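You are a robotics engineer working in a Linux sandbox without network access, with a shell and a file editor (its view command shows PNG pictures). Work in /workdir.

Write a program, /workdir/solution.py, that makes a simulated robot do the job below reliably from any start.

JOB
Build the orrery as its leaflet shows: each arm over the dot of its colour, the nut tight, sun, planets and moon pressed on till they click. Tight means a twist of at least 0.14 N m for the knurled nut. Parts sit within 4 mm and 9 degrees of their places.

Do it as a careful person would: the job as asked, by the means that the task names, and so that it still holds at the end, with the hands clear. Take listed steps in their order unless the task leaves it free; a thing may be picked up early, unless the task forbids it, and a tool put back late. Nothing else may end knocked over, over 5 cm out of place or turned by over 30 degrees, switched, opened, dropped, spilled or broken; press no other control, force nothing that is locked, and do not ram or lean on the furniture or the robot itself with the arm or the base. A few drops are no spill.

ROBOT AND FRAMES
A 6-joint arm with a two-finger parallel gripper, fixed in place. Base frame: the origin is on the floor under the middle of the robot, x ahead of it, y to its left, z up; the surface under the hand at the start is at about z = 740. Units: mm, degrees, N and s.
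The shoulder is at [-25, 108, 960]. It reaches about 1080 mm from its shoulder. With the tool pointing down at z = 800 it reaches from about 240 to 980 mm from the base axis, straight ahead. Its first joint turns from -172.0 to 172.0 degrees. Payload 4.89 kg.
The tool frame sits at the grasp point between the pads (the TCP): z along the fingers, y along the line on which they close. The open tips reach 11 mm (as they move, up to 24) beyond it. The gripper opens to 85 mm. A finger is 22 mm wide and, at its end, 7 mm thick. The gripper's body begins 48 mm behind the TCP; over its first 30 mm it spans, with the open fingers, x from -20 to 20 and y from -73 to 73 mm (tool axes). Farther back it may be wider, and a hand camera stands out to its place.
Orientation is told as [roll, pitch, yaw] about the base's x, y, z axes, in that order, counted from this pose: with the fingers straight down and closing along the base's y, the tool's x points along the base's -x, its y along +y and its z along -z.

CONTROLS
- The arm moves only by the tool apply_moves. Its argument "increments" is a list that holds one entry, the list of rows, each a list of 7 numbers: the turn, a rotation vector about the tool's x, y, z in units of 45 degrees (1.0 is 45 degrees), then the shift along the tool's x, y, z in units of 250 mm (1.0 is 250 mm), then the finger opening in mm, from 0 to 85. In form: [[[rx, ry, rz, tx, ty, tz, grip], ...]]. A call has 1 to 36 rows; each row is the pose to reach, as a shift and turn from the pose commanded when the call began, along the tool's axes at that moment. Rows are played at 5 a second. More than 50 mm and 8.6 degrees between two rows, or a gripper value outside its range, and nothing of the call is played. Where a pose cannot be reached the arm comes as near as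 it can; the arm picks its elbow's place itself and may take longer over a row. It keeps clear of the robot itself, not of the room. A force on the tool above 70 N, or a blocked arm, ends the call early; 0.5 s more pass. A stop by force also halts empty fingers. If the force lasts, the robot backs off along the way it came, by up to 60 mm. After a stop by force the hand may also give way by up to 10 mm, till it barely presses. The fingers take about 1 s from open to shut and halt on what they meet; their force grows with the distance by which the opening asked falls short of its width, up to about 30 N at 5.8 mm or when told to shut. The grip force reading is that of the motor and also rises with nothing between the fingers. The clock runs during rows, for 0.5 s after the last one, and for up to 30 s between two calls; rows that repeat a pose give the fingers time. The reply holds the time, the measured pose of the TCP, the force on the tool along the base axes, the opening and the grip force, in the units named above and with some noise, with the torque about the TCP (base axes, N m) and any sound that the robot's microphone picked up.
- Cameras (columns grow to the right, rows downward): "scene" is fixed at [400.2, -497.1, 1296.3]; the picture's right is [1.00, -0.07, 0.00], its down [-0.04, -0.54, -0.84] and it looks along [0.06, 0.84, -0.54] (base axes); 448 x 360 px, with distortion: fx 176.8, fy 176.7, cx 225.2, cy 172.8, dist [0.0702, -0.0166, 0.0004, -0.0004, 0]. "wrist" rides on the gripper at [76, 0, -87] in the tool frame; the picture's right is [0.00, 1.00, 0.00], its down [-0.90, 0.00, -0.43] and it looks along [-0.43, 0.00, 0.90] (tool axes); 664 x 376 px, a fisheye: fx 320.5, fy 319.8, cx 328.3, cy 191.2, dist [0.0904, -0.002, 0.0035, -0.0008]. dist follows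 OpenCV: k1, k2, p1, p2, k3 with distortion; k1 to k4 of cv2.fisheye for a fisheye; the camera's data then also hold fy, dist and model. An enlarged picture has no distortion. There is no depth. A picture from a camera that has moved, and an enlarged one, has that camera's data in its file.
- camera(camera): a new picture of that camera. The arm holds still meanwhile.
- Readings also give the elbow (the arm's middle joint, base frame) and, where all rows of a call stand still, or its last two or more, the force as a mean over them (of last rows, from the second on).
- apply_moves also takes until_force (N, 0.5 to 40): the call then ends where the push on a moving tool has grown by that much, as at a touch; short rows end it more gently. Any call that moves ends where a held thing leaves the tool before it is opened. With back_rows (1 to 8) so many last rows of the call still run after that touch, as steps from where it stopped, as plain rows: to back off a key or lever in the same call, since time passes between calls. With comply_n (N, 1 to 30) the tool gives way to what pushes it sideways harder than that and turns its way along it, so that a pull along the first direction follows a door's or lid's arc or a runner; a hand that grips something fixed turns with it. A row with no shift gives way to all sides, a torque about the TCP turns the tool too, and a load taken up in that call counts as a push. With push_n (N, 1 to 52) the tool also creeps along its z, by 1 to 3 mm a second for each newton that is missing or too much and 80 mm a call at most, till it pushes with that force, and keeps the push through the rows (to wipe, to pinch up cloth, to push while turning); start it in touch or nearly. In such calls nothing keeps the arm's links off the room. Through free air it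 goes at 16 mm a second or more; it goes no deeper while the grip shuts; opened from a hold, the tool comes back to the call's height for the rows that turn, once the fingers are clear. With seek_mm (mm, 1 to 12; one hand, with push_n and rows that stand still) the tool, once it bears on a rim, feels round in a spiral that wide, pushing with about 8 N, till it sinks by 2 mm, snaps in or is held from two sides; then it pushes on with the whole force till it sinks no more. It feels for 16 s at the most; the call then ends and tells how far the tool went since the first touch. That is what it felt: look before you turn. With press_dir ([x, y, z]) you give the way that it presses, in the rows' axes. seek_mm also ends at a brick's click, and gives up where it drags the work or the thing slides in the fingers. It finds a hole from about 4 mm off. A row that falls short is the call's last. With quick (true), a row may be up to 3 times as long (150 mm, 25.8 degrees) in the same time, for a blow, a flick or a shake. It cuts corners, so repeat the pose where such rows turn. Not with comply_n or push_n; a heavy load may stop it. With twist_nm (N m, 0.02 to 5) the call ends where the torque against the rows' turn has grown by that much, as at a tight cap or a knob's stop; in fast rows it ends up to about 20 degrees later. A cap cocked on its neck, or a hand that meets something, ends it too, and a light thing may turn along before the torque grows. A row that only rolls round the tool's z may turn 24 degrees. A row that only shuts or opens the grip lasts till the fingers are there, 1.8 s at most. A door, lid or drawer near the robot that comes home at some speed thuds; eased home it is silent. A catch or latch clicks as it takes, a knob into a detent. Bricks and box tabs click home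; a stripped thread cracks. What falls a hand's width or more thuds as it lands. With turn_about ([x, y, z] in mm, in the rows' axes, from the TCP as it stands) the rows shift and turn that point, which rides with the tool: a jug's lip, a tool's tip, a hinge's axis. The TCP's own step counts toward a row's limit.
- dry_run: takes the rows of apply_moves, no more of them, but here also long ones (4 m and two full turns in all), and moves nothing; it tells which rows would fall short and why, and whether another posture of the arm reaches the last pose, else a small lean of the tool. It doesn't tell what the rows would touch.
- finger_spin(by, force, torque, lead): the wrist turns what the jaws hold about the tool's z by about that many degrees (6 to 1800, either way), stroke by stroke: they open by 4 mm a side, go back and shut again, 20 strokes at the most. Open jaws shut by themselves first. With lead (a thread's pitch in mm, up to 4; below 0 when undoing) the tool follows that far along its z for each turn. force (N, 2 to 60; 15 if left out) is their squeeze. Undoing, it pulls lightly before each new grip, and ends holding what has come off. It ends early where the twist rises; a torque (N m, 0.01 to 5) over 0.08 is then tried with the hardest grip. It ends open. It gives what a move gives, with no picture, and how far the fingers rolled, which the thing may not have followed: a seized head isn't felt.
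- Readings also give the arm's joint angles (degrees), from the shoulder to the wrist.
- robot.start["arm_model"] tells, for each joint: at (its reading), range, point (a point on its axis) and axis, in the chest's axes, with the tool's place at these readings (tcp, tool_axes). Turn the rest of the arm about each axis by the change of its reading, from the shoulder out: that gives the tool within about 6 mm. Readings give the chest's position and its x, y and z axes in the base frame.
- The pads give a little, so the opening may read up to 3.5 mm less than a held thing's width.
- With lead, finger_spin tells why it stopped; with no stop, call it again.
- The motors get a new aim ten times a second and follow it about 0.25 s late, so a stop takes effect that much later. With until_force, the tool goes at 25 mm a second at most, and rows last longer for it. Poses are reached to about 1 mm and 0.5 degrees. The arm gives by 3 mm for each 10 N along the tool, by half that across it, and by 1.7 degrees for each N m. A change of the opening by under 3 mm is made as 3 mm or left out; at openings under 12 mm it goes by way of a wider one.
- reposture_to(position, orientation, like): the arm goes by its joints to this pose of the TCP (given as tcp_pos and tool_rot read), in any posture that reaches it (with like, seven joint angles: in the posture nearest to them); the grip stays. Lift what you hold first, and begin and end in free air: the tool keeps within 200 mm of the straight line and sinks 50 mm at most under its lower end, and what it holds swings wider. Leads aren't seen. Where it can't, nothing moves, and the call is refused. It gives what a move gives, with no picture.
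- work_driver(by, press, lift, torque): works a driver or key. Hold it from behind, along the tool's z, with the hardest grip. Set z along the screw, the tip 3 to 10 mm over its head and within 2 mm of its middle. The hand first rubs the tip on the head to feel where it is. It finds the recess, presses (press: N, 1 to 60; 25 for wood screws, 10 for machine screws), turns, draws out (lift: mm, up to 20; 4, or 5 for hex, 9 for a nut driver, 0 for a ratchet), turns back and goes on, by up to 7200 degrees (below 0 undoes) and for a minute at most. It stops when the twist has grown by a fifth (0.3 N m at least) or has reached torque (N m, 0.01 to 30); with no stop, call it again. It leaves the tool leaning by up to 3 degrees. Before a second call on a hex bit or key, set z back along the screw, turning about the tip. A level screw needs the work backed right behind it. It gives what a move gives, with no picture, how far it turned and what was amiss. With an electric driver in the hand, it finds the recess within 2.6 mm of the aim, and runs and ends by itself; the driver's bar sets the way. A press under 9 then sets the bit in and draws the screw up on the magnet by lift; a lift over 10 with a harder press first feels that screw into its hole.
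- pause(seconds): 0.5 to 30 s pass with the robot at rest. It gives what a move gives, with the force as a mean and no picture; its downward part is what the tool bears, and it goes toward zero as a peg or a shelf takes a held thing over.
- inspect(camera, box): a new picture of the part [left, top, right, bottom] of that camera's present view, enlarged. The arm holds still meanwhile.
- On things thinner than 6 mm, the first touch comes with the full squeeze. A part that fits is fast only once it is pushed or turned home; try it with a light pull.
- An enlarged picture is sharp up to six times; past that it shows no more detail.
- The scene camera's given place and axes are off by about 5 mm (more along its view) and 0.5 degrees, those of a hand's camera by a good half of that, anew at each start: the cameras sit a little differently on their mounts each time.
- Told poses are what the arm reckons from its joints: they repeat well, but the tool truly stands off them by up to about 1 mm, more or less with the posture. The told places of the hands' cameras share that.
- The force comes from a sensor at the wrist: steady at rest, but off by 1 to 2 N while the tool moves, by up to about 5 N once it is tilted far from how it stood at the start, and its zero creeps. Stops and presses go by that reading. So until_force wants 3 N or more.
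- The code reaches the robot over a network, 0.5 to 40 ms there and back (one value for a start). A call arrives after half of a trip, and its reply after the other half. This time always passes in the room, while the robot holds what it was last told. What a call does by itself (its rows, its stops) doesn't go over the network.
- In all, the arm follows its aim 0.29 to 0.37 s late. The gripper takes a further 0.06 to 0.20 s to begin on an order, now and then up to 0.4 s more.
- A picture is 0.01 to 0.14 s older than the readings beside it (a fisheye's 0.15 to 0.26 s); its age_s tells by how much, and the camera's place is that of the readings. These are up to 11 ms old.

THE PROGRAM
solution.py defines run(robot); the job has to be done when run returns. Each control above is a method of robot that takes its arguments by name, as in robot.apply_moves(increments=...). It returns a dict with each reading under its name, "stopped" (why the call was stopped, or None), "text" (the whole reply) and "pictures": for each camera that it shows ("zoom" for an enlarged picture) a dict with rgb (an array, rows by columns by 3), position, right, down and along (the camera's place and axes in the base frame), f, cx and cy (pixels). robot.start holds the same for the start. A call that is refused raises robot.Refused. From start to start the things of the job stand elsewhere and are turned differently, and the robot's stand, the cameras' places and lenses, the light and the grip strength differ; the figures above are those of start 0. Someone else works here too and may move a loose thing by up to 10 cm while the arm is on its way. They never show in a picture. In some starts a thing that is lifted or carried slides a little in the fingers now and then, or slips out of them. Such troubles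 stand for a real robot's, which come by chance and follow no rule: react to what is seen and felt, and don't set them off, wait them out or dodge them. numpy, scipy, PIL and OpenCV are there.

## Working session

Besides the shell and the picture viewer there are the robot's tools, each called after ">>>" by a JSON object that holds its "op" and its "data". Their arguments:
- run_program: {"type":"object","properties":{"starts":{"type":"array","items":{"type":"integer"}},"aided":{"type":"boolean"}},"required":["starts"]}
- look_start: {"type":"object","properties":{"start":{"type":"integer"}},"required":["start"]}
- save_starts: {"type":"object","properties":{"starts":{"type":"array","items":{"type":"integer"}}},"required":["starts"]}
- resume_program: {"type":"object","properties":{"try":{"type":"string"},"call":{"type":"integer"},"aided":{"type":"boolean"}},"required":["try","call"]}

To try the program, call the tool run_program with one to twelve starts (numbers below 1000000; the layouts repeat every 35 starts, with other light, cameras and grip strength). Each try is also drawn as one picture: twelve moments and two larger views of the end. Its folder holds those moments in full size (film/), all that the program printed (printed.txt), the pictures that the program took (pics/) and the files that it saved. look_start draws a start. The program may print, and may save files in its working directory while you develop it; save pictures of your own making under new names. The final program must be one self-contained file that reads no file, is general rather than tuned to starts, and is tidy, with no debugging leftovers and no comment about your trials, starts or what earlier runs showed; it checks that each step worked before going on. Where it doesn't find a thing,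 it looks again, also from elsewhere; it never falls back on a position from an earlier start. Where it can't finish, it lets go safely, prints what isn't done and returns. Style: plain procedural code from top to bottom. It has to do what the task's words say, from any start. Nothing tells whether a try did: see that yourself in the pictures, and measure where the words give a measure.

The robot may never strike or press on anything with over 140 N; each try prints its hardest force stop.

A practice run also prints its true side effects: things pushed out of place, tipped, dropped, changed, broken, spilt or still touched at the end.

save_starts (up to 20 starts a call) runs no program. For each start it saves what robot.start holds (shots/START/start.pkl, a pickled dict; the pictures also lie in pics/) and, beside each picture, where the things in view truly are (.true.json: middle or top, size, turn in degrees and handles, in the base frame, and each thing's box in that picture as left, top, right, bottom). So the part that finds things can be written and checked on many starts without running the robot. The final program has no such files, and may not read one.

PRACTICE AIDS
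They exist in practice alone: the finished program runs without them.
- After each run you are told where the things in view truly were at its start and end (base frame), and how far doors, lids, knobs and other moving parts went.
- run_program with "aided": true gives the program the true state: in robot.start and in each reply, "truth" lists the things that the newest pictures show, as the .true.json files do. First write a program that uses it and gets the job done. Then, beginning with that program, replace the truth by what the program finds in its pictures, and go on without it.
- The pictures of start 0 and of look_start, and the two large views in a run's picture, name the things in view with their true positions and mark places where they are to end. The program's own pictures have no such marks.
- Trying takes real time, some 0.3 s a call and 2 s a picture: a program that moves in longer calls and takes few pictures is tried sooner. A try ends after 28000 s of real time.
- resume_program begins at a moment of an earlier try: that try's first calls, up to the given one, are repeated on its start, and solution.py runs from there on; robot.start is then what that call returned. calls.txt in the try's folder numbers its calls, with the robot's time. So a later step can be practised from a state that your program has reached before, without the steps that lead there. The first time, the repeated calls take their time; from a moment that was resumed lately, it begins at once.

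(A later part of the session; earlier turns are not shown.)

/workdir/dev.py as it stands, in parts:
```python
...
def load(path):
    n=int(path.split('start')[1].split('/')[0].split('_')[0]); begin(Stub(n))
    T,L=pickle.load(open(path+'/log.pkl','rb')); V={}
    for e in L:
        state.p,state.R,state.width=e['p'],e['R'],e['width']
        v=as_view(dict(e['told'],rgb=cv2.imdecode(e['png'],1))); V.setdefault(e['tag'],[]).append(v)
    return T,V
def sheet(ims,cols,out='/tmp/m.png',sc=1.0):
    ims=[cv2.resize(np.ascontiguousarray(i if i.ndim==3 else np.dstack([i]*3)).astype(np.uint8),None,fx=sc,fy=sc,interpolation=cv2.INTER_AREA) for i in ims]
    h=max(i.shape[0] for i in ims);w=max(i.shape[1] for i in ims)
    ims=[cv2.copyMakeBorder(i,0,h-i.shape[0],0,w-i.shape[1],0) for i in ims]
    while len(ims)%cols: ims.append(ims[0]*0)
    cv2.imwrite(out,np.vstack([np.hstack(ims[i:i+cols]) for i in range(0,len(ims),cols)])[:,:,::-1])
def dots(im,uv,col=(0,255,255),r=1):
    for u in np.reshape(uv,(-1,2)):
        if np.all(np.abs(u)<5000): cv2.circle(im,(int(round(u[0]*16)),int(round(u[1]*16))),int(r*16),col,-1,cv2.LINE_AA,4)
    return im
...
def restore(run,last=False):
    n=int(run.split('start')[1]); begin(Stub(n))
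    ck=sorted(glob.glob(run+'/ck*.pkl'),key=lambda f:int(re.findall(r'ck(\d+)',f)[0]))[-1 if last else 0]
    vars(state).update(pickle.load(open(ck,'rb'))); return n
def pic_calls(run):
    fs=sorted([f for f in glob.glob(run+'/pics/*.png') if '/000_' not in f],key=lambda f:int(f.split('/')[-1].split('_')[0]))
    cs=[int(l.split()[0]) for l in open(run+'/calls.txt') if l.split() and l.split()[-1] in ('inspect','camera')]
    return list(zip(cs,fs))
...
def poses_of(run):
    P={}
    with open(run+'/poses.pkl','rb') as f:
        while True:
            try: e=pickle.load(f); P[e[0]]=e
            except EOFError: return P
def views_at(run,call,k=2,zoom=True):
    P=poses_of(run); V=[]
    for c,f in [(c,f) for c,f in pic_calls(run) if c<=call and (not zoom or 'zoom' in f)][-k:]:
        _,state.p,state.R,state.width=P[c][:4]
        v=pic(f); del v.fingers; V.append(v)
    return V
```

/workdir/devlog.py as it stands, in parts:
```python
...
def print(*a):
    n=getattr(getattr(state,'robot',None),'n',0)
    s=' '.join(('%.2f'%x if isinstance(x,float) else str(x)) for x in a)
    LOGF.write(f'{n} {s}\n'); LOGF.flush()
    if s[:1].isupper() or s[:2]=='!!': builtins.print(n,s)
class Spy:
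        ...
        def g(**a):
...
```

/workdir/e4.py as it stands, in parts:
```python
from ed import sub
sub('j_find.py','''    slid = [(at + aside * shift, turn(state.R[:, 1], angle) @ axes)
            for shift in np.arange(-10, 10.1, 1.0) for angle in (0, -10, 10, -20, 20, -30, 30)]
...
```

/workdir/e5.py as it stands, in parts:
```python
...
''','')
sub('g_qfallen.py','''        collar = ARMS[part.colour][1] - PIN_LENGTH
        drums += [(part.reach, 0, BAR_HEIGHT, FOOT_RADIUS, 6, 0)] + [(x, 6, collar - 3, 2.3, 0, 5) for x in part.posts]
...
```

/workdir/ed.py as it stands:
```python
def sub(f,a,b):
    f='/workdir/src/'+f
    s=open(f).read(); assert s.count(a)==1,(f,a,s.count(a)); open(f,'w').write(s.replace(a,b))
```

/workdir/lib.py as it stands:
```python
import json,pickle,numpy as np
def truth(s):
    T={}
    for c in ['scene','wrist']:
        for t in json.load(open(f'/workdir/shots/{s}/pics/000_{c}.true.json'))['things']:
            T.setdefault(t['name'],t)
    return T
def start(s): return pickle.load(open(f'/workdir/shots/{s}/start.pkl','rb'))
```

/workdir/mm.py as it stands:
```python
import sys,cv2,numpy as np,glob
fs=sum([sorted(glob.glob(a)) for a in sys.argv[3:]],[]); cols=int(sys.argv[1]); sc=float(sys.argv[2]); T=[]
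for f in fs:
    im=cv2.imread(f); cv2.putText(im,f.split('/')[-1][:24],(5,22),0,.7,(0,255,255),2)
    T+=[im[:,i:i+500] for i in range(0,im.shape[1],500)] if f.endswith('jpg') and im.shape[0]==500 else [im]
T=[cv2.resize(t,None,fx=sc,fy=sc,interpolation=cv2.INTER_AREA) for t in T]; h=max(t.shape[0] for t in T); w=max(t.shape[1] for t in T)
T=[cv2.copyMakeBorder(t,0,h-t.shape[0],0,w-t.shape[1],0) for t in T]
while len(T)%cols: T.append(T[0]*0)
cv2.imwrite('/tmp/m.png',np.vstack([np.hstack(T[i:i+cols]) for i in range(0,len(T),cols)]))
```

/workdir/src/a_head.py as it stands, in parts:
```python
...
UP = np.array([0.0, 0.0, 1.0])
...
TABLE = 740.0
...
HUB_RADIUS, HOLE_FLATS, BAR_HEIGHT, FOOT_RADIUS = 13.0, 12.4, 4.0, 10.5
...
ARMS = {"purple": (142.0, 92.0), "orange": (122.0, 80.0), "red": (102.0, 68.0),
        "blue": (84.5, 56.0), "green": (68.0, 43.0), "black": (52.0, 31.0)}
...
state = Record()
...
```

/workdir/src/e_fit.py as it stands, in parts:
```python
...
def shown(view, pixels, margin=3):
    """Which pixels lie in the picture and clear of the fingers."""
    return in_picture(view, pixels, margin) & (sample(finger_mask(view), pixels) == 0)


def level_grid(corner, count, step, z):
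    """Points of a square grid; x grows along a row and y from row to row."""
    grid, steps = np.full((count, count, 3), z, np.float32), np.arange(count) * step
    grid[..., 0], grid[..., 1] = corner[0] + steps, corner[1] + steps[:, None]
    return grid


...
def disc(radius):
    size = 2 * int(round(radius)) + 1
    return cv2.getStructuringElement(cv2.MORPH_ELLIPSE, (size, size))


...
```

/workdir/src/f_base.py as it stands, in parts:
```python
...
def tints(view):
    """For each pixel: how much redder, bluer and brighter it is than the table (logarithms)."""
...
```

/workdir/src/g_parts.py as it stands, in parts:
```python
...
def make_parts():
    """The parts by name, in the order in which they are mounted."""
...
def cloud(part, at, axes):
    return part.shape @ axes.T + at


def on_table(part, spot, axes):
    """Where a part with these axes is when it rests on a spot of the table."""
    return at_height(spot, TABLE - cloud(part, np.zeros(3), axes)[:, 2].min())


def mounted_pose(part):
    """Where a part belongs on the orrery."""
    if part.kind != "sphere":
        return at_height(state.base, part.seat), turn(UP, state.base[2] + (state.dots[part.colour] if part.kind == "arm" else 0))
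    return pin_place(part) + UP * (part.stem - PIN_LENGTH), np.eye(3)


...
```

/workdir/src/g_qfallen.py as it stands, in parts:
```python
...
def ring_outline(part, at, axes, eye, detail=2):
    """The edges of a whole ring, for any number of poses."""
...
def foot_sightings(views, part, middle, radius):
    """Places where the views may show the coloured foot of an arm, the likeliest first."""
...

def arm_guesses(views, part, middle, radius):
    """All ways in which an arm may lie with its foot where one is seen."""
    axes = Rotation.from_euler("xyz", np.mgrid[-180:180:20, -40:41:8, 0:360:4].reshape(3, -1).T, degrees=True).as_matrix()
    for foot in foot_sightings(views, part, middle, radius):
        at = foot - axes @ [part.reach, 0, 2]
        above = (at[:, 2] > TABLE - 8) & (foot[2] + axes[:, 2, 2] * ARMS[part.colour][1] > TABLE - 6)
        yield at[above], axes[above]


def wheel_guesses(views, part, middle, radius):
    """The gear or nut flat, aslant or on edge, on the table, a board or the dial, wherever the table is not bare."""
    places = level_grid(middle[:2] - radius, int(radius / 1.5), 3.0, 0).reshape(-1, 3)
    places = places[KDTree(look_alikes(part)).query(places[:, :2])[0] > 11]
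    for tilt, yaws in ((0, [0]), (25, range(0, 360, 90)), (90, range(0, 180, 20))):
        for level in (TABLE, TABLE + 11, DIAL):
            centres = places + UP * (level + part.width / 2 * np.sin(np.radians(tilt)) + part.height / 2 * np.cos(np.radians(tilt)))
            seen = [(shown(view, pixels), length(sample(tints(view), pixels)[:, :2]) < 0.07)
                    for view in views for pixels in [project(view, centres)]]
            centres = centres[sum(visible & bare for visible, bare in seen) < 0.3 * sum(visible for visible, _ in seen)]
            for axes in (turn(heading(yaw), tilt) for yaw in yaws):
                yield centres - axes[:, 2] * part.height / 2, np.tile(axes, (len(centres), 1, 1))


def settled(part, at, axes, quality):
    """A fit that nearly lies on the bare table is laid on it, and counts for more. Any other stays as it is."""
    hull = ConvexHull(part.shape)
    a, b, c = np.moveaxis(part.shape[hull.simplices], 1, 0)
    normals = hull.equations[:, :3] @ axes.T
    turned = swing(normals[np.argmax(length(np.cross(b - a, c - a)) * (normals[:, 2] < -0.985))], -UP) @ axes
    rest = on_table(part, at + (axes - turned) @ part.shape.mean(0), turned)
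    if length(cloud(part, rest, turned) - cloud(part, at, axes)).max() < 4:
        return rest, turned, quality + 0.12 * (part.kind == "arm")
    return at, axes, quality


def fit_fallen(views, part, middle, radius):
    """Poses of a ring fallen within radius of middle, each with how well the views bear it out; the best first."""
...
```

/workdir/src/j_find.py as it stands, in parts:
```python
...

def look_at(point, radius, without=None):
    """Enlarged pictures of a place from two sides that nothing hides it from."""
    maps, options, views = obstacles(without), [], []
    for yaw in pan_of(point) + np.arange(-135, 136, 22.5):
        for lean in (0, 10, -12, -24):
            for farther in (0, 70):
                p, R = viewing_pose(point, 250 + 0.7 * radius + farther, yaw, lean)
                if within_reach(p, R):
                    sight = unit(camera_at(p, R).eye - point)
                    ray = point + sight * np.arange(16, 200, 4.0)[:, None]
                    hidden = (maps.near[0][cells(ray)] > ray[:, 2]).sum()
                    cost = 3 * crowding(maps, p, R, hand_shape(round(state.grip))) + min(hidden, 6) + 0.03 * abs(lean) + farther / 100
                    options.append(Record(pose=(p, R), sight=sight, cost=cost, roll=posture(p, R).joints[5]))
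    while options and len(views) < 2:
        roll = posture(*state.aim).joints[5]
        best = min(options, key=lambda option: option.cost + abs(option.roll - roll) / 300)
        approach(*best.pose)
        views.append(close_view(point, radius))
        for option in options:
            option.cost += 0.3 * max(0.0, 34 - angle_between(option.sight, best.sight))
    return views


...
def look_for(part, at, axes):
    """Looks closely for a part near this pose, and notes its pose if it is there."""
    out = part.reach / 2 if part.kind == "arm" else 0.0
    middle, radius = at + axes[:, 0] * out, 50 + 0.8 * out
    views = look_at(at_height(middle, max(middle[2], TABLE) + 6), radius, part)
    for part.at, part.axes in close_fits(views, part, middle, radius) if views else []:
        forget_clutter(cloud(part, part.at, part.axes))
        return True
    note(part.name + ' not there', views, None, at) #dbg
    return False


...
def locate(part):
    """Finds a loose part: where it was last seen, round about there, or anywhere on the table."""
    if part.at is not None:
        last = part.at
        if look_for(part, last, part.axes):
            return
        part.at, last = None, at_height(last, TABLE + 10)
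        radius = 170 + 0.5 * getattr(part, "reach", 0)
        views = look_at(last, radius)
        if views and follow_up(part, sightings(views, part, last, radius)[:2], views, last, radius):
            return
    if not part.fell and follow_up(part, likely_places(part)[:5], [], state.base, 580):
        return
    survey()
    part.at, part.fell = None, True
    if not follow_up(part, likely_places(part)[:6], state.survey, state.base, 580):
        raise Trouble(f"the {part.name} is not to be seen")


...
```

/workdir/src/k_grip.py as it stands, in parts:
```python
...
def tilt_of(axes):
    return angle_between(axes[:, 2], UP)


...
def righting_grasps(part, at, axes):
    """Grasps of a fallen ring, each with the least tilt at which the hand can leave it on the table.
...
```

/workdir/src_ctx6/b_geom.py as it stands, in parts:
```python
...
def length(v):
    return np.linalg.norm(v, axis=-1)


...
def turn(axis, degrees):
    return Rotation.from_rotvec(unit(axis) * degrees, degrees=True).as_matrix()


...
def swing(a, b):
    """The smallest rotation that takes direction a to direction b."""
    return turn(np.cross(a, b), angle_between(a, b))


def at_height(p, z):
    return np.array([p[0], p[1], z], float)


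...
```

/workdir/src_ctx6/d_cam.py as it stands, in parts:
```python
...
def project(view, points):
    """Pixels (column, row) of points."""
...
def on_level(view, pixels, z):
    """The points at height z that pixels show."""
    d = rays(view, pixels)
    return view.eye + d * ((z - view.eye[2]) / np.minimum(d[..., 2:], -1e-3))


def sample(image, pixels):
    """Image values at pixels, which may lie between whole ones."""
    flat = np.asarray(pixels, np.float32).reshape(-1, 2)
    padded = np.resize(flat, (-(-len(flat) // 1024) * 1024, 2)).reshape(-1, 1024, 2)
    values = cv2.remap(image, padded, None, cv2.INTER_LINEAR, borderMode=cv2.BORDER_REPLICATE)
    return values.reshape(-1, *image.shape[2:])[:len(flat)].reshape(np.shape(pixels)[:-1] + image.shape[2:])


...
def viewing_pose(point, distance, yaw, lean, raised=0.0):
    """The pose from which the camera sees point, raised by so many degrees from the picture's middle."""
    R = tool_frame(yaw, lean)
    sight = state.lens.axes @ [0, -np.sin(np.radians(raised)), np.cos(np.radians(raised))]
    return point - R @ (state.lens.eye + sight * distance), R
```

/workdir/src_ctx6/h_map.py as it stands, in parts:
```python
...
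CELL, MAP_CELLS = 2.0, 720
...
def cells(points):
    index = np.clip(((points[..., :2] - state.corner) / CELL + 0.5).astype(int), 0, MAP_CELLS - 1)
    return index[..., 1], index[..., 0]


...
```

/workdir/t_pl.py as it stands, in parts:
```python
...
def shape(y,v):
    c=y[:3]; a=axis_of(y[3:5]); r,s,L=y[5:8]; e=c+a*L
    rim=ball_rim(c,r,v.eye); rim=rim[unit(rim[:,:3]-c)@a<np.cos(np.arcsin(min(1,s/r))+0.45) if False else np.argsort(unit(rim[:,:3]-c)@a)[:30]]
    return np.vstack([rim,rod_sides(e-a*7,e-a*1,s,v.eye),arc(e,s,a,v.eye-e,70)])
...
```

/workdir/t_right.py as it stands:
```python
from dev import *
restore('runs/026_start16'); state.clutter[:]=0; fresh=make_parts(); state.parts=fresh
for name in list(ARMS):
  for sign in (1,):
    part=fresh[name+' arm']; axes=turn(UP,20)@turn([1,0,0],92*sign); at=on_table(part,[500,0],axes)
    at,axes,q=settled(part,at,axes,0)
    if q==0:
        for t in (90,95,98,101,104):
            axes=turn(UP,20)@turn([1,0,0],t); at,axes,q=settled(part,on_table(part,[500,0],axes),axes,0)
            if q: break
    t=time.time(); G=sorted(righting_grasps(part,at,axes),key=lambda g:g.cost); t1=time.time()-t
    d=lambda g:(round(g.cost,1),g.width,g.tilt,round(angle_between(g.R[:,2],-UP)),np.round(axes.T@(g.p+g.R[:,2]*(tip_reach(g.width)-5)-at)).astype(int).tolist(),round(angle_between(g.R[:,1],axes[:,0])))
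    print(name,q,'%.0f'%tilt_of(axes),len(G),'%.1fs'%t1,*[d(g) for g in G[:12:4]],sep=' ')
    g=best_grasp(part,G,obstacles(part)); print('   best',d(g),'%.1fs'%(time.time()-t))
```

```bash
cd /workdir; cat > e6.py <<'EOF'
from ed import sub
sub('g_qfallen.py','''    """A fit that nearly lies on the bare table is laid on it, and counts for more. Any other stays as it is."""
    hull = ConvexHull(part.shape)
    a, b, c = np.moveaxis(part.shape[hull.simplices], 1, 0)
    normals = hull.equations[:, :3] @ axes.T
    turned = swing(normals[np.argmax(length(np.cross(b - a, c - a)) * (normals[:, 2] < -0.985))], -UP) @ axes
    rest = on_table(part, at + (axes - turned) @ part.shape.mean(0), turned)
    if length(cloud(part, rest, turned) - cloud(part, at, axes)).max() < 4:
        return rest, turned, quality + 0.12 * (part.kind == "arm")
    return at, axes, quality
''','''    """The fit of an arm that nearly lies on the bare table is laid on it, and counts for more."""
    if part.kind == "arm":
        hull = ConvexHull(part.shape)
        a, b, c = np.moveaxis(part.shape[hull.simplices], 1, 0)
        faces = hull.equations[length(np.cross(b - a, c - a)) > 450, :3] @ axes.T
        turned = swing(faces[faces[:, 2].argmin()], -UP) @ axes
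        rest = on_table(part, at + (axes - turned) @ part.shape.mean(0), turned)
        if length(cloud(part, rest, turned) - cloud(part, at, axes)).max() < 4:
            return rest, turned, quality + 0.12
    return at, axes, quality
''')
EOF
python e6.py; python t_right.py | sed 's/np.float64//g' | grep -v best | cut -c1-140
cat > t_fall2.py <<'EOF'
from dev import *
import dev
ims=[]
for run in sys.argv[1:]:
    run='runs/'+run; L=open(run+'/log.txt').read().splitlines(); restore(run); P=poses_of(run); seen=set(); cnt={}
    for i,l in enumerate(L):
        m=re.match(r"(\d+) see fallen ([a-z]+ arm) ([\d.]+) \[(.*?)\] ([\d.]+)",l)
        if not m: continue
        cnt[m[2]]=cnt.get(m[2],0)+1
        if cnt[m[2]]>4: continue
        n=int(m[1]); part=state.parts[m[2]]; part.fell=True; old=np.array(m[4].split(),float); state.base=P[n][6]
        V=views_at(run,n); mid=on_level(V[0],np.array(V[0].rgb.shape[1::-1])/2,TABLE+10)
        fits=fit_fallen(V,part,mid,50+0.4*part.reach); at,axes,q=fits[0]
        G=righting_grasps(part,at,axes) if q>0.5 else []
        print(run[5:],n,part.name,'old',m[3],old,m[5],'new %.2f'%q,at,'%.0f'%tilt_of(axes),'| %.2f'%fits[1][2],sorted([(round(g.cost,1),g.tilt,g.width) for g in G])[:1])
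EOF
(python t_fall2.py 025_start11 025_start22 025_start24 025_start28 > /tmp/a.txt &  python t_fall2.py 025_start3 025_start30 025_start34 025_start7 > /tmp/b.txt; wait); cat /tmp/a.txt /tmp/b.txt | sed 's/np.float64//g'
```

```text
purple 0.12 90 192 0.8s ((2.7), 5.0, 0, 45, [142, 2, 37], 0) ((3.7), 5.0, 0, 45, [142, 4, 62], 0) ((4.2), 5.0, 0, 47, [143, 5, 40], 165)
orange 0.12 90 212 0.8s ((2.7), 5.0, 0, 45, [122, 2, 31], 0) ((3.8), 5.0, 0, 45, [122, 4, 50], 0) ((4.2), 5.0, 0, 47, [123, 5, 34], 15)
red 0.12 90 216 0.9s ((2.7), 5.0, 0, 45, [102, 2, 25], 0) ((3.8), 5.0, 0, 45, [102, 4, 38], 0) ((4.2), 12.0, 0, 47, [101, 5, 55], 15)
blue 0.12 90 360 1.7s ((2.8), 5.0, 0, 45, [84, 2, 19], 0) ((3.0), 5.0, 0, 45, [116, 3, 20], 0) ((3.8), 5.0, 0, 45, [84, 4, 26], 0)
green 0.12 90 134 1.2s ((2.8), 12.0, 0, 45, [68, 2, 27], 0) ((4.9), 12.0, 24, 30, [68, 1, 27], 0) ((5.0), 5.0, 0, 45, [68, 7, 17], 0)
black 0.12 90 98 0.8s ((3.3), 12.0, 0, 45, [52, 3, 19], 0) ((5.0), 12.0, 0, 48, [54, 6, 15], 15) ((6.1), 12.0, 24, 32, [51, 3, 20], 15)Traceback (most recent call last):
  File "/workdir/t_fall2.py", line 13, in <module>
    fits=fit_fallen(V,part,mid,50+0.4*part.reach); at,axes,q=fits[0]
  File "/workdir/src/g_qfallen.py", line 131, in fit_fallen
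    scores = pose_scores(views, part, at, axes, 2.0)
  File "/workdir/src/g_qfallen.py", line 54, in pose_scores
    outlines = ring_outline(part, at[some], axes[some], view.eye, 1)
  File "/workdir/src/g_qfallen.py", line 27, in ring_outline
    drums += [(x, 6, part.collar - 3, POST_RADIUS, 0, 5), (x, part.collar - 3, part.collar, COLLAR_RADIUS, 2, 0)]
                     ^^^^^^^^^^^
AttributeError: 'types.SimpleNamespace' object has no attribute 'collar'. Did you mean: 'colour'?
Traceback (most recent call last):
  File "/workdir/t_fall2.py", line 13, in <module>
    fits=fit_fallen(V,part,mid,50+0.4*part.reach); at,axes,q=fits[0]
  File "/workdir/src/g_qfallen.py", line 131, in fit_fallen
    scores = pose_scores(views, part, at, axes, 2.0)
  File "/workdir/src/g_qfallen.py", line 54, in pose_scores
    outlines = ring_outline(part, at[some], axes[some], view.eye, 1)
  File "/workdir/src/g_qfallen.py", line 27, in ring_outline
    drums += [(x, 6, part.collar - 3, POST_RADIUS, 0, 5), (x, part.collar - 3, part.collar, COLLAR_RADIUS, 2, 0)]
                     ^^^^^^^^^^^
AttributeError: 'types.SimpleNamespace' object has no attribute 'collar'. Did you mean: 'colour'?
```

```bash
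cd /workdir; python - <<'EOF'
s=open('dev.py').read()
s=s.replace("vars(state).update(pickle.load(open(ck,'rb'))); return n","""vars(state).update(pickle.load(open(ck,'rb'))); fresh=make_parts()
    for k,p in state.parts.items(): fresh[k].at,fresh[k].axes,fresh[k].mounted=p.at,p.axes,p.mounted
    state.parts=fresh; return n""")
open('dev.py','w').write(s)
EOF
(timeout 560 python t_fall2.py 025_start11 025_start22 025_start24 025_start28 > /tmp/a.txt &  timeout 560 python t_fall2.py 025_start3 025_start30 025_start34 025_start7 > /tmp/b.txt; wait); cat /tmp/a.txt /tmp/b.txt | sed 's/np.float64//g'
```

```text
025_start11 420 red arm old 0.30 [ 803.1 -237.   832.4] 125.06 new 0.28 [ 763.21 -216.14  734.03] 85 | 0.24 []
025_start11 428 red arm old 0.59 [ 849.4 -255.6  753.3] 93.77 new 0.68 [ 849.25 -256.    753.93] 95 | 0.38 [((4.6), 12, 5.0)]
025_start11 441 red arm old 0.53 [ 759.6 -104.6  754.1] 94.27 new 0.62 [ 759.89 -104.58  753.93] 95 | 0.37 [((4.6), 12, 5.0)]
025_start11 454 red arm old 0.58 [ 759.4 -105.   753.6] 94.36 new 0.66 [ 759.6  -104.99  753.93] 95 | 0.38 [((4.6), 12, 5.0)]
025_start11 550 black arm old 0.34 [ 815.6 -122.2  789.8] 62.02 new 0.40 [850.04 -98.86 744.75] 89 | 0.37 []
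025_start11 559 black arm old 0.42 [847.1 -96.6 749.7] 95.51 new 0.71 [846.55 -97.21 753.  ] 90 | 0.39 [((3.3), 0, 12.0)]
025_start11 564 black arm old 0.37 [ 709.2 -272.9  827.4] 38.88 new 0.41 [ 705.5  -275.57  824.74] 39 | 0.28 []
025_start11 568 black arm old 0.33 [ 702.5 -233.8  741.8] 70.14 new 0.34 [ 701.74 -231.23  748.92] 70 | 0.33 []
025_start22 315 purple arm old 0.60 [275.2 884.3 738.5] 0.60 new 0.73 [275.09 884.26 740.  ] 0 | 0.65 [((1.0), 0, 12.0)]
025_start22 361 red arm old 0.76 [415.4 723.9 814.9] 94.42 new 0.24 [395.38 659.5  748.48] 21 | 0.22 []
025_start24 357 purple arm old 0.42 [686.5 225.9 776. ] 93.97 new 0.26 [702.22 146.45 893.38] 123 | 0.22 []
025_start24 365 purple arm old 0.21 [702.9 169.  796.6] 15.68 new 0.33 [528.81  48.9  811.49] 22 | 0.28 []
025_start24 369 purple arm old 0.23 [773.6 194.8 742.5] 37.66 new 0.24 [879.64 425.92 728.32] 39 | 0.21 []
025_start24 373 purple arm old 0.59 [686.2 227.  777.6] 93.29 new 0.59 [686.26 227.06 777.68] 93 | 0.37 [((5.6), 12, 5.0)]
025_start28 386 red arm old 0.71 [571.6 523.1 753. ] 94.87 new 0.72 [571.66 523.03 753.93] 95 | 0.42 [((4.6), 12, 5.0)]
025_start28 399 red arm old 0.64 [411.7 560.1 753. ] 94.42 new 0.73 [411.7  560.17 753.93] 95 | 0.28 [((4.6), 12, 5.0)]
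025_start28 412 red arm old 0.65 [411.3 560.7 752.7] 94.39 new 0.76 [411.3  560.8  753.93] 95 | 0.25 [((4.6), 12, 5.0)]
025_start28 425 red arm old 0.70 [411.7 560.7 752.8] 94.18 new 0.80 [411.81 560.81 753.93] 95 | 0.29 [((4.6), 12, 5.0)]
025_start3 480 green arm old 0.00 [649.6 357.2 767. ] 33.34 new 0.00 [663.64 335.42 730.33] 37 | 0.00 []
025_start3 489 green arm old 0.54 [731.3 366.8 752.3] 90.20 new 0.70 [731.23 366.97 753.  ] 90 | 0.33 [((2.8), 0, 12.0)]
025_start30 499 green arm old 0.61 [637.4 548.3 752.1] 89.36 new 0.86 [637.55 549.3  753.  ] 90 | 0.38 [((2.8), 0, 12.0)]
025_start30 512 green arm old 0.53 [532.2 526.9 752.3] 89.70 new 0.72 [532.21 527.01 753.  ] 90 | 0.33 [((2.8), 0, 12.0)]
025_start30 590 black arm old 0.31 [713.5 437.3 753.1] 152.50 new 0.46 [770.46 448.44 753.  ] 90 | 0.29 []
025_start30 595 black arm old 0.35 [1020.2    9.2  735. ] 52.82 new 0.30 [992.73  47.22 767.68] 38 | 0.27 []
025_start30 599 black arm old 0.35 [947.1 -29.5 840.8] 40.78 new 0.34 [954.42  -8.9  809.96] 46 | 0.31 []
025_start30 604 black arm old 0.26 [967.5   3.2 794.8] 21.79 new 0.33 [981.56  -0.23 783.04] 18 | 0.32 []
025_start34 309 orange arm old 0.28 [680.2 238.2 842.1] 102.41 new 0.24 [802.03 173.57 739.12] 129 | 0.24 []
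025_start34 317 orange arm old 0.37 [771.8 262.  775.9] 117.55 new 0.30 [789.14 184.82 726.5 ] 55 | 0.28 []
025_start34 321 orange arm old 0.00 [745.7  14.9 749.1] 81.47 new 0.24 [634.73  51.99 729.58] 63 | 0.18 []
025_start34 325 orange arm old 0.27 [863.3 370.1 762.6] 19.54 new 0.27 [735.91 291.96 854.43] 136 | 0.24 []
025_start34 455 red arm old 0.23 [579.7 244.4 866.5] 115.82 new 0.33 [667.14 297.59 777.12] 137 | 0.24 []
025_start34 491 blue arm old 0.54 [594.  340.4 741.8] 14.05 new 0.56 [593.96 340.5  741.9 ] 14 | 0.34 [((1.0), 0, 12.0)]
025_start7 382 purple arm old 0.64 [457.3 449.8 752.3] 92.87 new 0.77 [457.23 449.89 753.66] 93 | 0.38 [((4.5), 12, 5.0)]
025_start7 395 purple arm old 0.53 [302.2 292.9 751.8] 92.85 new 0.70 [302.39 293.01 753.66] 93 | 0.44 [((4.5), 12, 5.0)]
025_start7 409 purple arm old 0.58 [287.6 347.4 752.4] 93.10 new 0.66 [287.64 347.39 753.66] 93 | 0.35 [((4.5), 12, 5.0)]
025_start7 422 purple arm old 0.52 [287.  346.5 752.2] 93.50 new 0.62 [286.97 346.51 753.66] 93 | 0.36 [((4.5), 12, 5.0)]
025_start7 593 blue arm old 0.00 [433.8 548.2 733.9] 90.80 new 0.25 [435.46 518.75 761.35] 78 | 0.20 []
025_start7 601 blue arm old 0.57 [331.8 613.3 752.8] 93.99 new 0.68 [331.8  613.29 753.88] 94 | 0.41 [((4.5), 12, 5.0)]
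025_start7 615 blue arm old 0.69 [359.2 393.9 751.8] 93.73 new 0.78 [359.35 393.88 753.88] 94 | 0.54 [((4.5), 12, 5.0)]
025_start7 657 green arm old 0.66 [493.6 619.2 757.1] 131.61 new 0.66 [493.61 619.19 757.01] 132 | 0.48 []
025_start7 661 green arm old 0.72 [493.9 619.3 756.9] 131.72 new 0.71 [493.89 619.34 756.86] 132 | 0.54 []
025_start7 665 green arm old 0.71 [494.  619.3 756.7] 131.73 new 0.73 [493.95 619.32 756.69] 132 | 0.56 []
025_start7 669 green arm old 0.70 [493.8 619.2 756.8] 131.67 new 0.70 [493.75 619.22 756.77] 132 | 0.52 []
```

```bash
cd /workdir; grep -n "injected" runs/025_start34/log.txt | cut -c1-150; awk '$1>=305 && $1<=400' runs/025_start34/log.txt | grep -v survey | cut -c1-120 | head -40; python mm.py 4 0.6 runs/025_start34/n0309_f* runs/025_start34/n0317_f* runs/025_start34/n0333_f* runs/025_start30/n0590_f*  runs/025_start7/n0657_f*  runs/025_start11/n0550_f*
```

```text
154:305 Orange arm: injected drop at [701.5 213.8 930.1]: [([815.0, 246.0, 804.0], 22)].
232:451 Red arm: injected drop at [536.3 236.1 928.6]: [([519.0, 110.0, 774.0], 0)].
251:487 Blue arm: injected drop at [622.9 362.6 926.5]: [([619.0, 390.0, 770.0], 14)].
305 Orange arm: injected drop at [701.5 213.8 930.1]: [([815.0, 246.0, 804.0], 22)].
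309 see orange arm 0.23 [726.9 252.7 764.9] 0.00
309 see orange arm 0.18 [757.4 273.1 762.8] 0.00
309 see fallen orange arm 0.28 [680.2 238.2 842.1] 102.41
309 see orange arm not there [701.5 213.8 740. ]
317 see orange arm 0.31 [740.8 253.  764.6] 0.00
317 see orange arm 0.23 [729.4 246.6 740.4] 0.00
317 see fallen orange arm 0.37 [771.8 262.  775.9] 117.55
317 see orange arm not there [857.5 243.8 740. ]
321 see fallen orange arm 0.00 [745.7  14.9 749.1] 81.47
321 see orange arm not there [572.5  87.8 740. ]
325 see fallen orange arm 0.27 [863.3 370.1 762.6] 19.54
325 see orange arm not there [716.1 377.2 846.5]
329 see fallen orange arm 0.30 [816.9 346.4 868.7] 144.60
329 see orange arm not there [860.8 396.6 732.8]
333 see orange arm 0.38 [749.5 263.6 763.7] 0.00
333 see orange arm 0.27 [767.3 248.5 740.2] 0.00
333 see fallen orange arm 0.31 [762.8 339.5 776.4] 21.81
333 see orange arm not there [696.6 337.2 859.2]
369 see fallen orange arm 0.32 [867.5 -57.5 828.1] 68.31
369 see orange arm not there [902.8  -9.9 738.3]
373 see fallen orange arm 0.38 [839.9 440.9 889.9] 100.54
373 see orange arm not there [884.4 441.7 801.6]
377 see fallen orange arm 0.35 [1052.8  412.3  823.6] 32.62
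377 see orange arm not there [900.6 417.6 832.1]
377 Orange arm: the orange arm is not to be seen.
```

View /tmp/m.png

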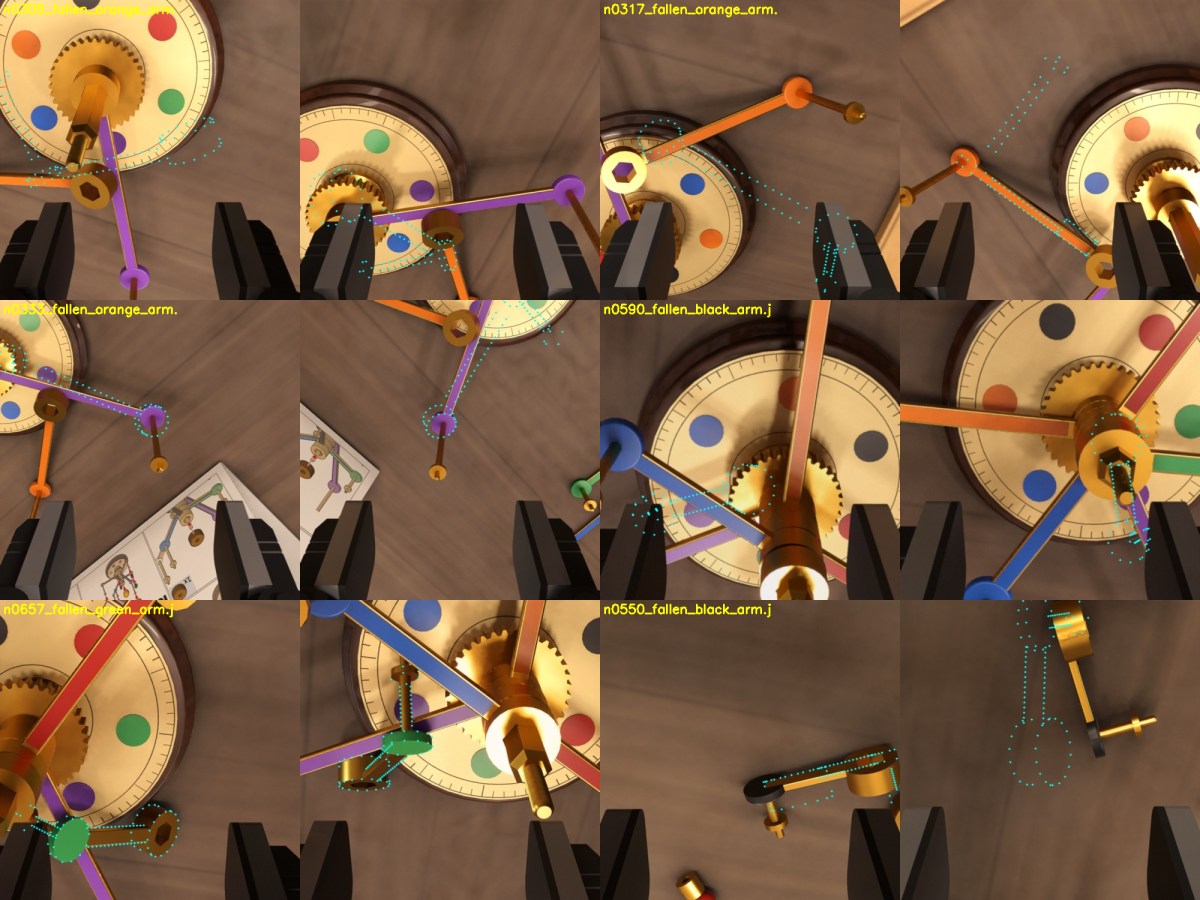

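```bash
cd /workdir; cat > t_fall3.py <<'EOF'
from dev import *
import dev
ims=[]
# wide searches following an injected drop
for run in sys.argv[2:]:
    run='runs/'+run; L=open(run+'/log.txt').read().splitlines(); restore(run); P=poses_of(run); PC=[c for c,f in pic_calls(run) if 'zoom' in f]
    for i,l in enumerate(L):
        m=re.match(r"(\d+) ([A-Za-z]+ arm): injected drop at \[(.*?)\]: (.*)\.",l)
        if not m: continue
        name=m[2].lower(); nt=[x for x in L[i:i+8] if name+' not there' in x]
        if not nt: continue
        n0=int(nt[0].split()[0]); n=[c for c in PC if c>n0][1]; part=state.parts[name]; part.fell=True; state.base=P[n][6]
        for k,p in state.parts.items():
            if p.kind!='sphere' and list(state.parts).index(k)<list(state.parts).index(name): p.mounted=True; p.at,p.axes=mounted_pose(p)
        part.at=None
        V=views_at(run,n); mid=at_height(np.array(m[3].split(),float),TABLE+10); rad=170+0.5*part.reach; t=time.time()
        feet=foot_sightings(V,part,mid,rad); fits=fit_fallen(V,part,mid,rad)
        print(run[5:],n,name,m[4],'feet',np.array(feet).round().astype(int).tolist(),'\n     ',[((at+axes@[part.reach/2,0,ARMS[part.colour][1]/2]).round().astype(int).tolist(),round(tilt_of(axes)),round(float(q),2)) for at,axes,q in fits[:3]],'%.0fs'%(time.time()-t))
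        for v in V:
            at,axes,q=fits[0]; o=ring_outline(part,at,axes,v.eye); im=dots(v.rgb.copy(),project(v,o[o[:,6]>0,:3]),r=2); dots(im,project(v,np.array(feet)),(255,0,255),6)
            ims.append(cv2.resize(im,(330,330),interpolation=cv2.INTER_AREA))
sheet(ims,4,out=sys.argv[1])
EOF
(timeout 560 python t_fall3.py /tmp/a.png 025_start11 025_start22 025_start24 025_start28 025_start3 > /tmp/a.txt &  timeout 560 python t_fall3.py /tmp/b.png 025_start30 025_start34 025_start7 > /tmp/b.txt; wait); cat /tmp/a.txt /tmp/b.txt | sed 's/np.float64//g'; python -c "
import cv2,numpy as np
cv2.imwrite('/tmp/m.png',np.vstack([cv2.imread('/tmp/a.png'),cv2.imread('/tmp/b.png')]))"
```

```text
025_start11 424 red arm [] feet [[854, -155, 756], [842, -179, 786], [834, -193, 804], [828, -207, 822], [810, -163, 816]] 
      [([849, -192, 776], 104, 0.39), ([849, -187, 813], 55, 0.35), ([833, -200, 789], 52, 0.3)] 9s
025_start11 554 black arm [] feet [[642, -296, 750], [662, -274, 774], [670, -264, 786], [680, -252, 798], [690, -242, 810]] 
      [([714, -247, 823], 85, 0.39), ([696, -210, 805], 50, 0.39), ([716, -236, 809], 56, 0.38)] 7s
025_start3 484 green arm [([766.0, 347.0, 752.0], 90)] feet [[852, 295, 762], [600, 323, 744], [764, 307, 750], [606, 313, 780], [612, 307, 804]] 
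      [([766, 346, 752], 90, 0.7), ([770, 344, 759], 92, 0.37), ([754, 319, 783], 49, 0.32)] 8s
025_start34 313 orange arm [([815.0, 246.0, 804.0], 22)] feet [[814, 331, 834], [820, 319, 822], [826, 305, 810], [930, 399, 750], [832, 293, 798]] 
      [([826, 335, 746], 135, 0.34), ([749, 321, 816], 120, 0.33), ([811, 388, 800], 51, 0.29)] 7s
025_start34 459 red arm [([519.0, 110.0, 774.0], 0)] feet [[649, 195, 792], [633, 197, 810], [617, 197, 828], [683, 187, 750], [667, 197, 774]] 
      [([714, 233, 752], 90, 0.42), ([725, 220, 780], 11, 0.33), ([680, 235, 789], 85, 0.33)] 10s
025_start7 597 blue arm [([392.0, 600.0, 750.0], 94)] feet [[414, 634, 750], [548, 540, 744], [432, 624, 792], [384, 606, 816], [442, 618, 816]] 
      [([383, 595, 760], 106, 0.53), ([379, 598, 746], 110, 0.5), ([395, 594, 773], 104, 0.5)] 14s
```

View /tmp/m.png

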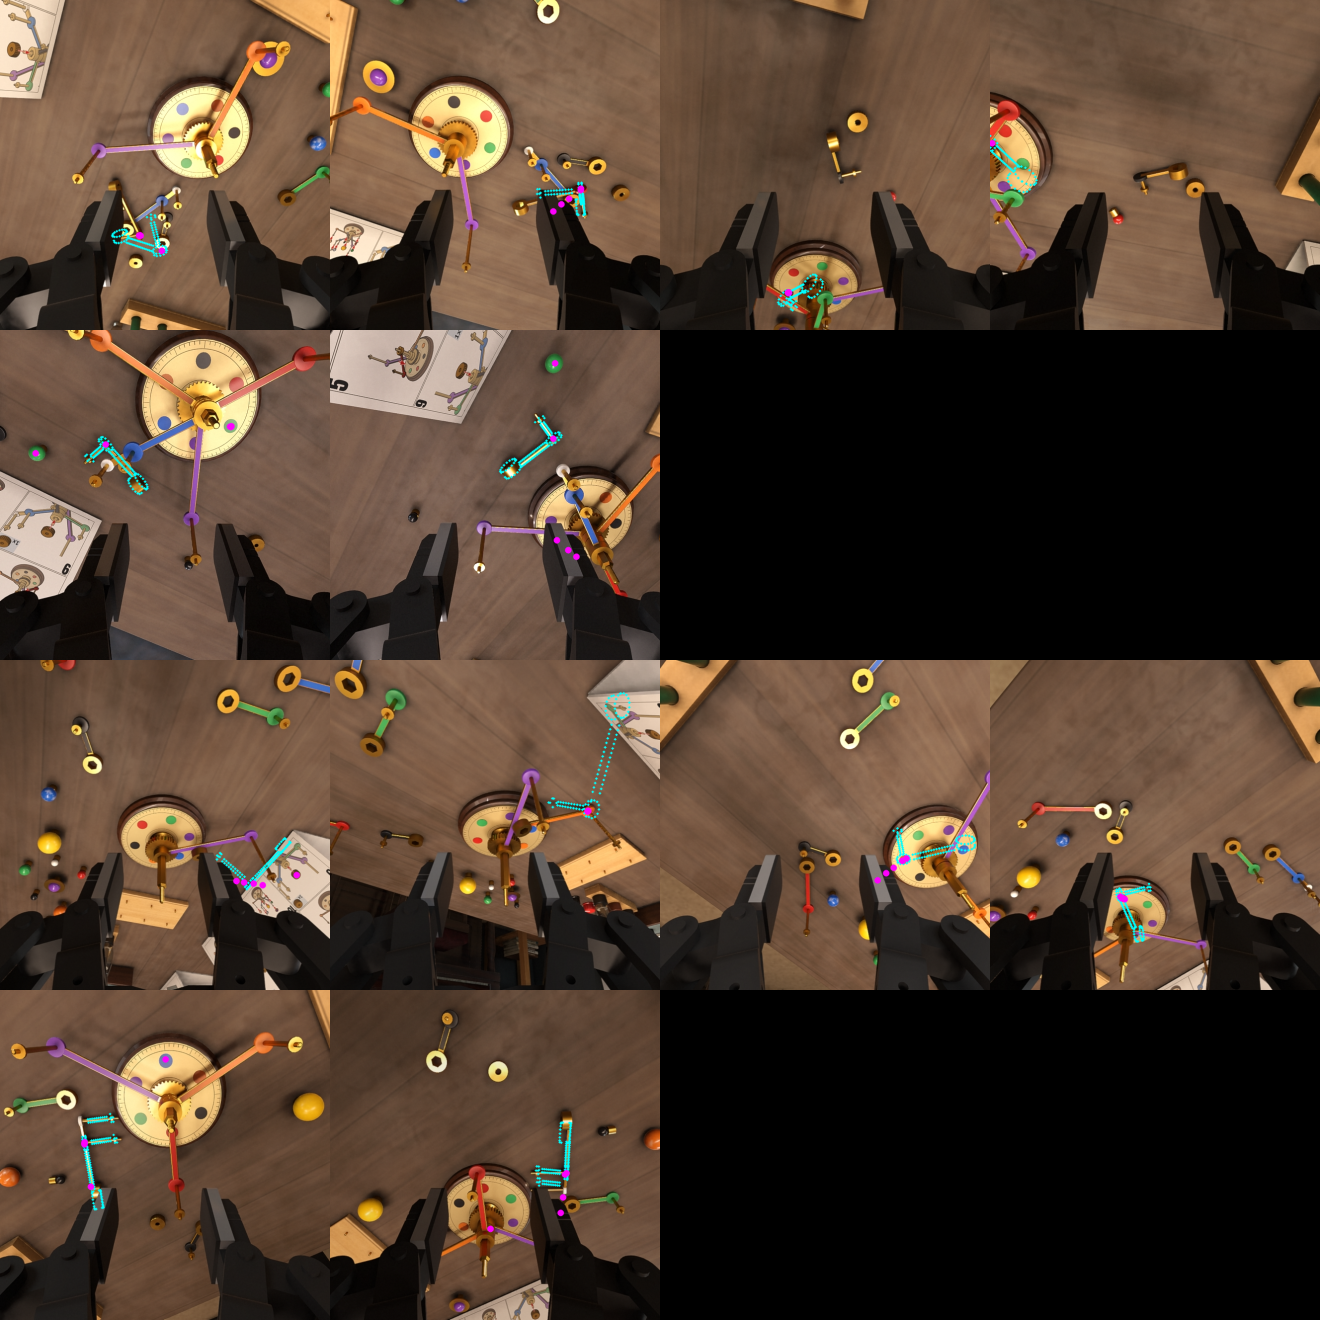

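```bash
cd /workdir; cat > e7.py <<'EOF'
from ed import sub
sub('g_qfallen.py','''def arm_guesses(views, part, middle, radius):
    """All ways in which an arm may lie with its foot where one is seen."""
''','''def covered(views, points):
    """Which points the views show something else at than the bare table."""
    seen = [(shown(view, pixels), length(sample(tints(view), pixels)[:, :2]) < 0.07)
            for view in views for pixels in [project(view, points)]]
    return sum(visible & bare for visible, bare in seen) < 0.3 * sum(visible for visible, _ in seen)


def side_guesses(views, part, middle, radius):
    """An arm on its side on the table, wherever that is covered at the hub, along the bar and up the post."""
    hubs = level_grid(middle[:2] - radius, int(radius / 1.5), 3.0, TABLE + HUB_RADIUS).reshape(-1, 3)
    on_the_table = cv2.dilate(state.table.astype(np.uint8), disc(14 / CELL))[cells(hubs)] > 0
    hubs = hubs[on_the_table & covered(views, hubs) & (length(hubs[:, :2] - state.base[:2]) > 82)]
    for roll in (92, -92):
        axes = np.array([turn(UP, yaw) @ turn([1, 0, 0], roll) for yaw in range(0, 360, 2)])
        for some in np.array_split(hubs, len(hubs) // 500 + 1):
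            turned = np.tile(axes, (len(some), 1, 1))
            at = some.repeat(len(axes), 0) - turned[:, :, 2] * part.height / 2
            for x, z in ((1, 0.05), (1, 0.95), (0.5, 0.05), (1, 0.5)):
                fits = covered(views, at + turned @ [x * part.reach, 0, z * part.collar]) if len(at) else []
                at, turned = at[fits], turned[fits]
            yield at, turned


def arm_guesses(views, part, middle, radius):
    """All ways in which an arm may lie on its side, or anyhow with its foot where one is seen."""
    yield from side_guesses(views, part, middle, radius)
''')
sub('g_qfallen.py','''            seen = [(shown(view, pixels), length(sample(tints(view), pixels)[:, :2]) < 0.07)
                    for view in views for pixels in [project(view, centres)]]
            centres = centres[sum(visible & bare for visible, bare in seen) < 0.3 * sum(visible for visible, _ in seen)]
''','''            centres = centres[covered(views, centres)]
''')
sub('j_find.py','''def look_at(point, radius, without=None):
    """Enlarged pictures of a place from two sides that nothing hides it from."""''','''def look_at(point, radius, without=None, count=2):
    """Enlarged pictures of a place from sides that nothing hides it from; with more than two, well over the fingers."""''')
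sub('j_find.py','viewing_pose(point, 250 + 0.7 * radius + farther, yaw, lean)','viewing_pose(point, 250 + 0.7 * radius + farther, yaw, lean, 9 * (count > 2))')
sub('j_find.py','while options and len(views) < 2:','while options and len(views) < count:')
sub('j_find.py','''    views = look_at(at_height(middle, max(middle[2], TABLE) + 6), radius, part)
''','''    views = look_at(at_height(middle, max(middle[2], TABLE) + 6), radius, part, 3 if part.fell and out else 2)
''')
sub('j_find.py','''        views = look_at(last, radius)
''','''        views = look_at(last, radius, count=4)
''')
EOF
python e7.py; (timeout 560 python t_fall3.py /tmp/a.png 025_start11 025_start22 025_start24 025_start28 025_start3 > /tmp/a.txt &  timeout 560 python t_fall3.py /tmp/b.png 025_start30 025_start34 025_start7 > /tmp/b.txt; wait); cat /tmp/a.txt /tmp/b.txt | sed 's/np.float64//g; s/feet.*//'
```

```text
025_start34 313 orange arm [([815.0, 246.0, 804.0], 22)] 
      [([911, 104, 750], 94, 0.47), ([898, 89, 760], 69, 0.46), ([765, 174, 752], 98, 0.39)] 11s
025_start34 459 red arm [([519.0, 110.0, 774.0], 0)] 
      [([548, 136, 742], 96, 0.43), ([353, 438, 747], 74, 0.4), ([703, 218, 805], 19, 0.34)] 11s
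025_start7 597 blue arm [([392.0, 600.0, 750.0], 94)] 
      [([380, 598, 750], 101, 0.64), ([395, 594, 773], 104, 0.5), ([391, 596, 765], 103, 0.41)] 14sTraceback (most recent call last):
  File "/workdir/t_fall3.py", line 17, in <module>
    feet=foot_sightings(V,part,mid,rad); fits=fit_fallen(V,part,mid,rad)
                                              ~~~~~~~~~~^^^^^^^^^^^^^^^^
  File "/workdir/src/g_qfallen.py", line 153, in fit_fallen
    scores = pose_scores(views, part, at, axes, 2.0)
  File "/workdir/src/g_qfallen.py", line 52, in pose_scores
    inside = np.nonzero(shown(view, project(view, at + axes[..., 0] * part.pivot / 2)))[0]
                        ~~~~~^^^^^^^^^^^^^^^^^^^^^^^^^^^^^^^^^^^^^^^^^^^^^^^^^^^^^^^^^
  File "/workdir/src/e_fit.py", line 158, in shown
    return in_picture(view, pixels, margin) & (sample(finger_mask(view), pixels) == 0)
                                               ~~~~~~^^^^^^^^^^^^^^^^^^^^^^^^^^^
  File "/workdir/src/d_cam.py", line 52, in sample
    values = cv2.remap(image, padded, None, cv2.INTER_LINEAR, borderMode=cv2.BORDER_REPLICATE)
cv2.error: OpenCV(4.12.0) /io/opencv/modules/imgproc/src/imgwarp.cpp:1703: error: (-215:Assertion failed) !_map1.empty() in function 'remap'
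```

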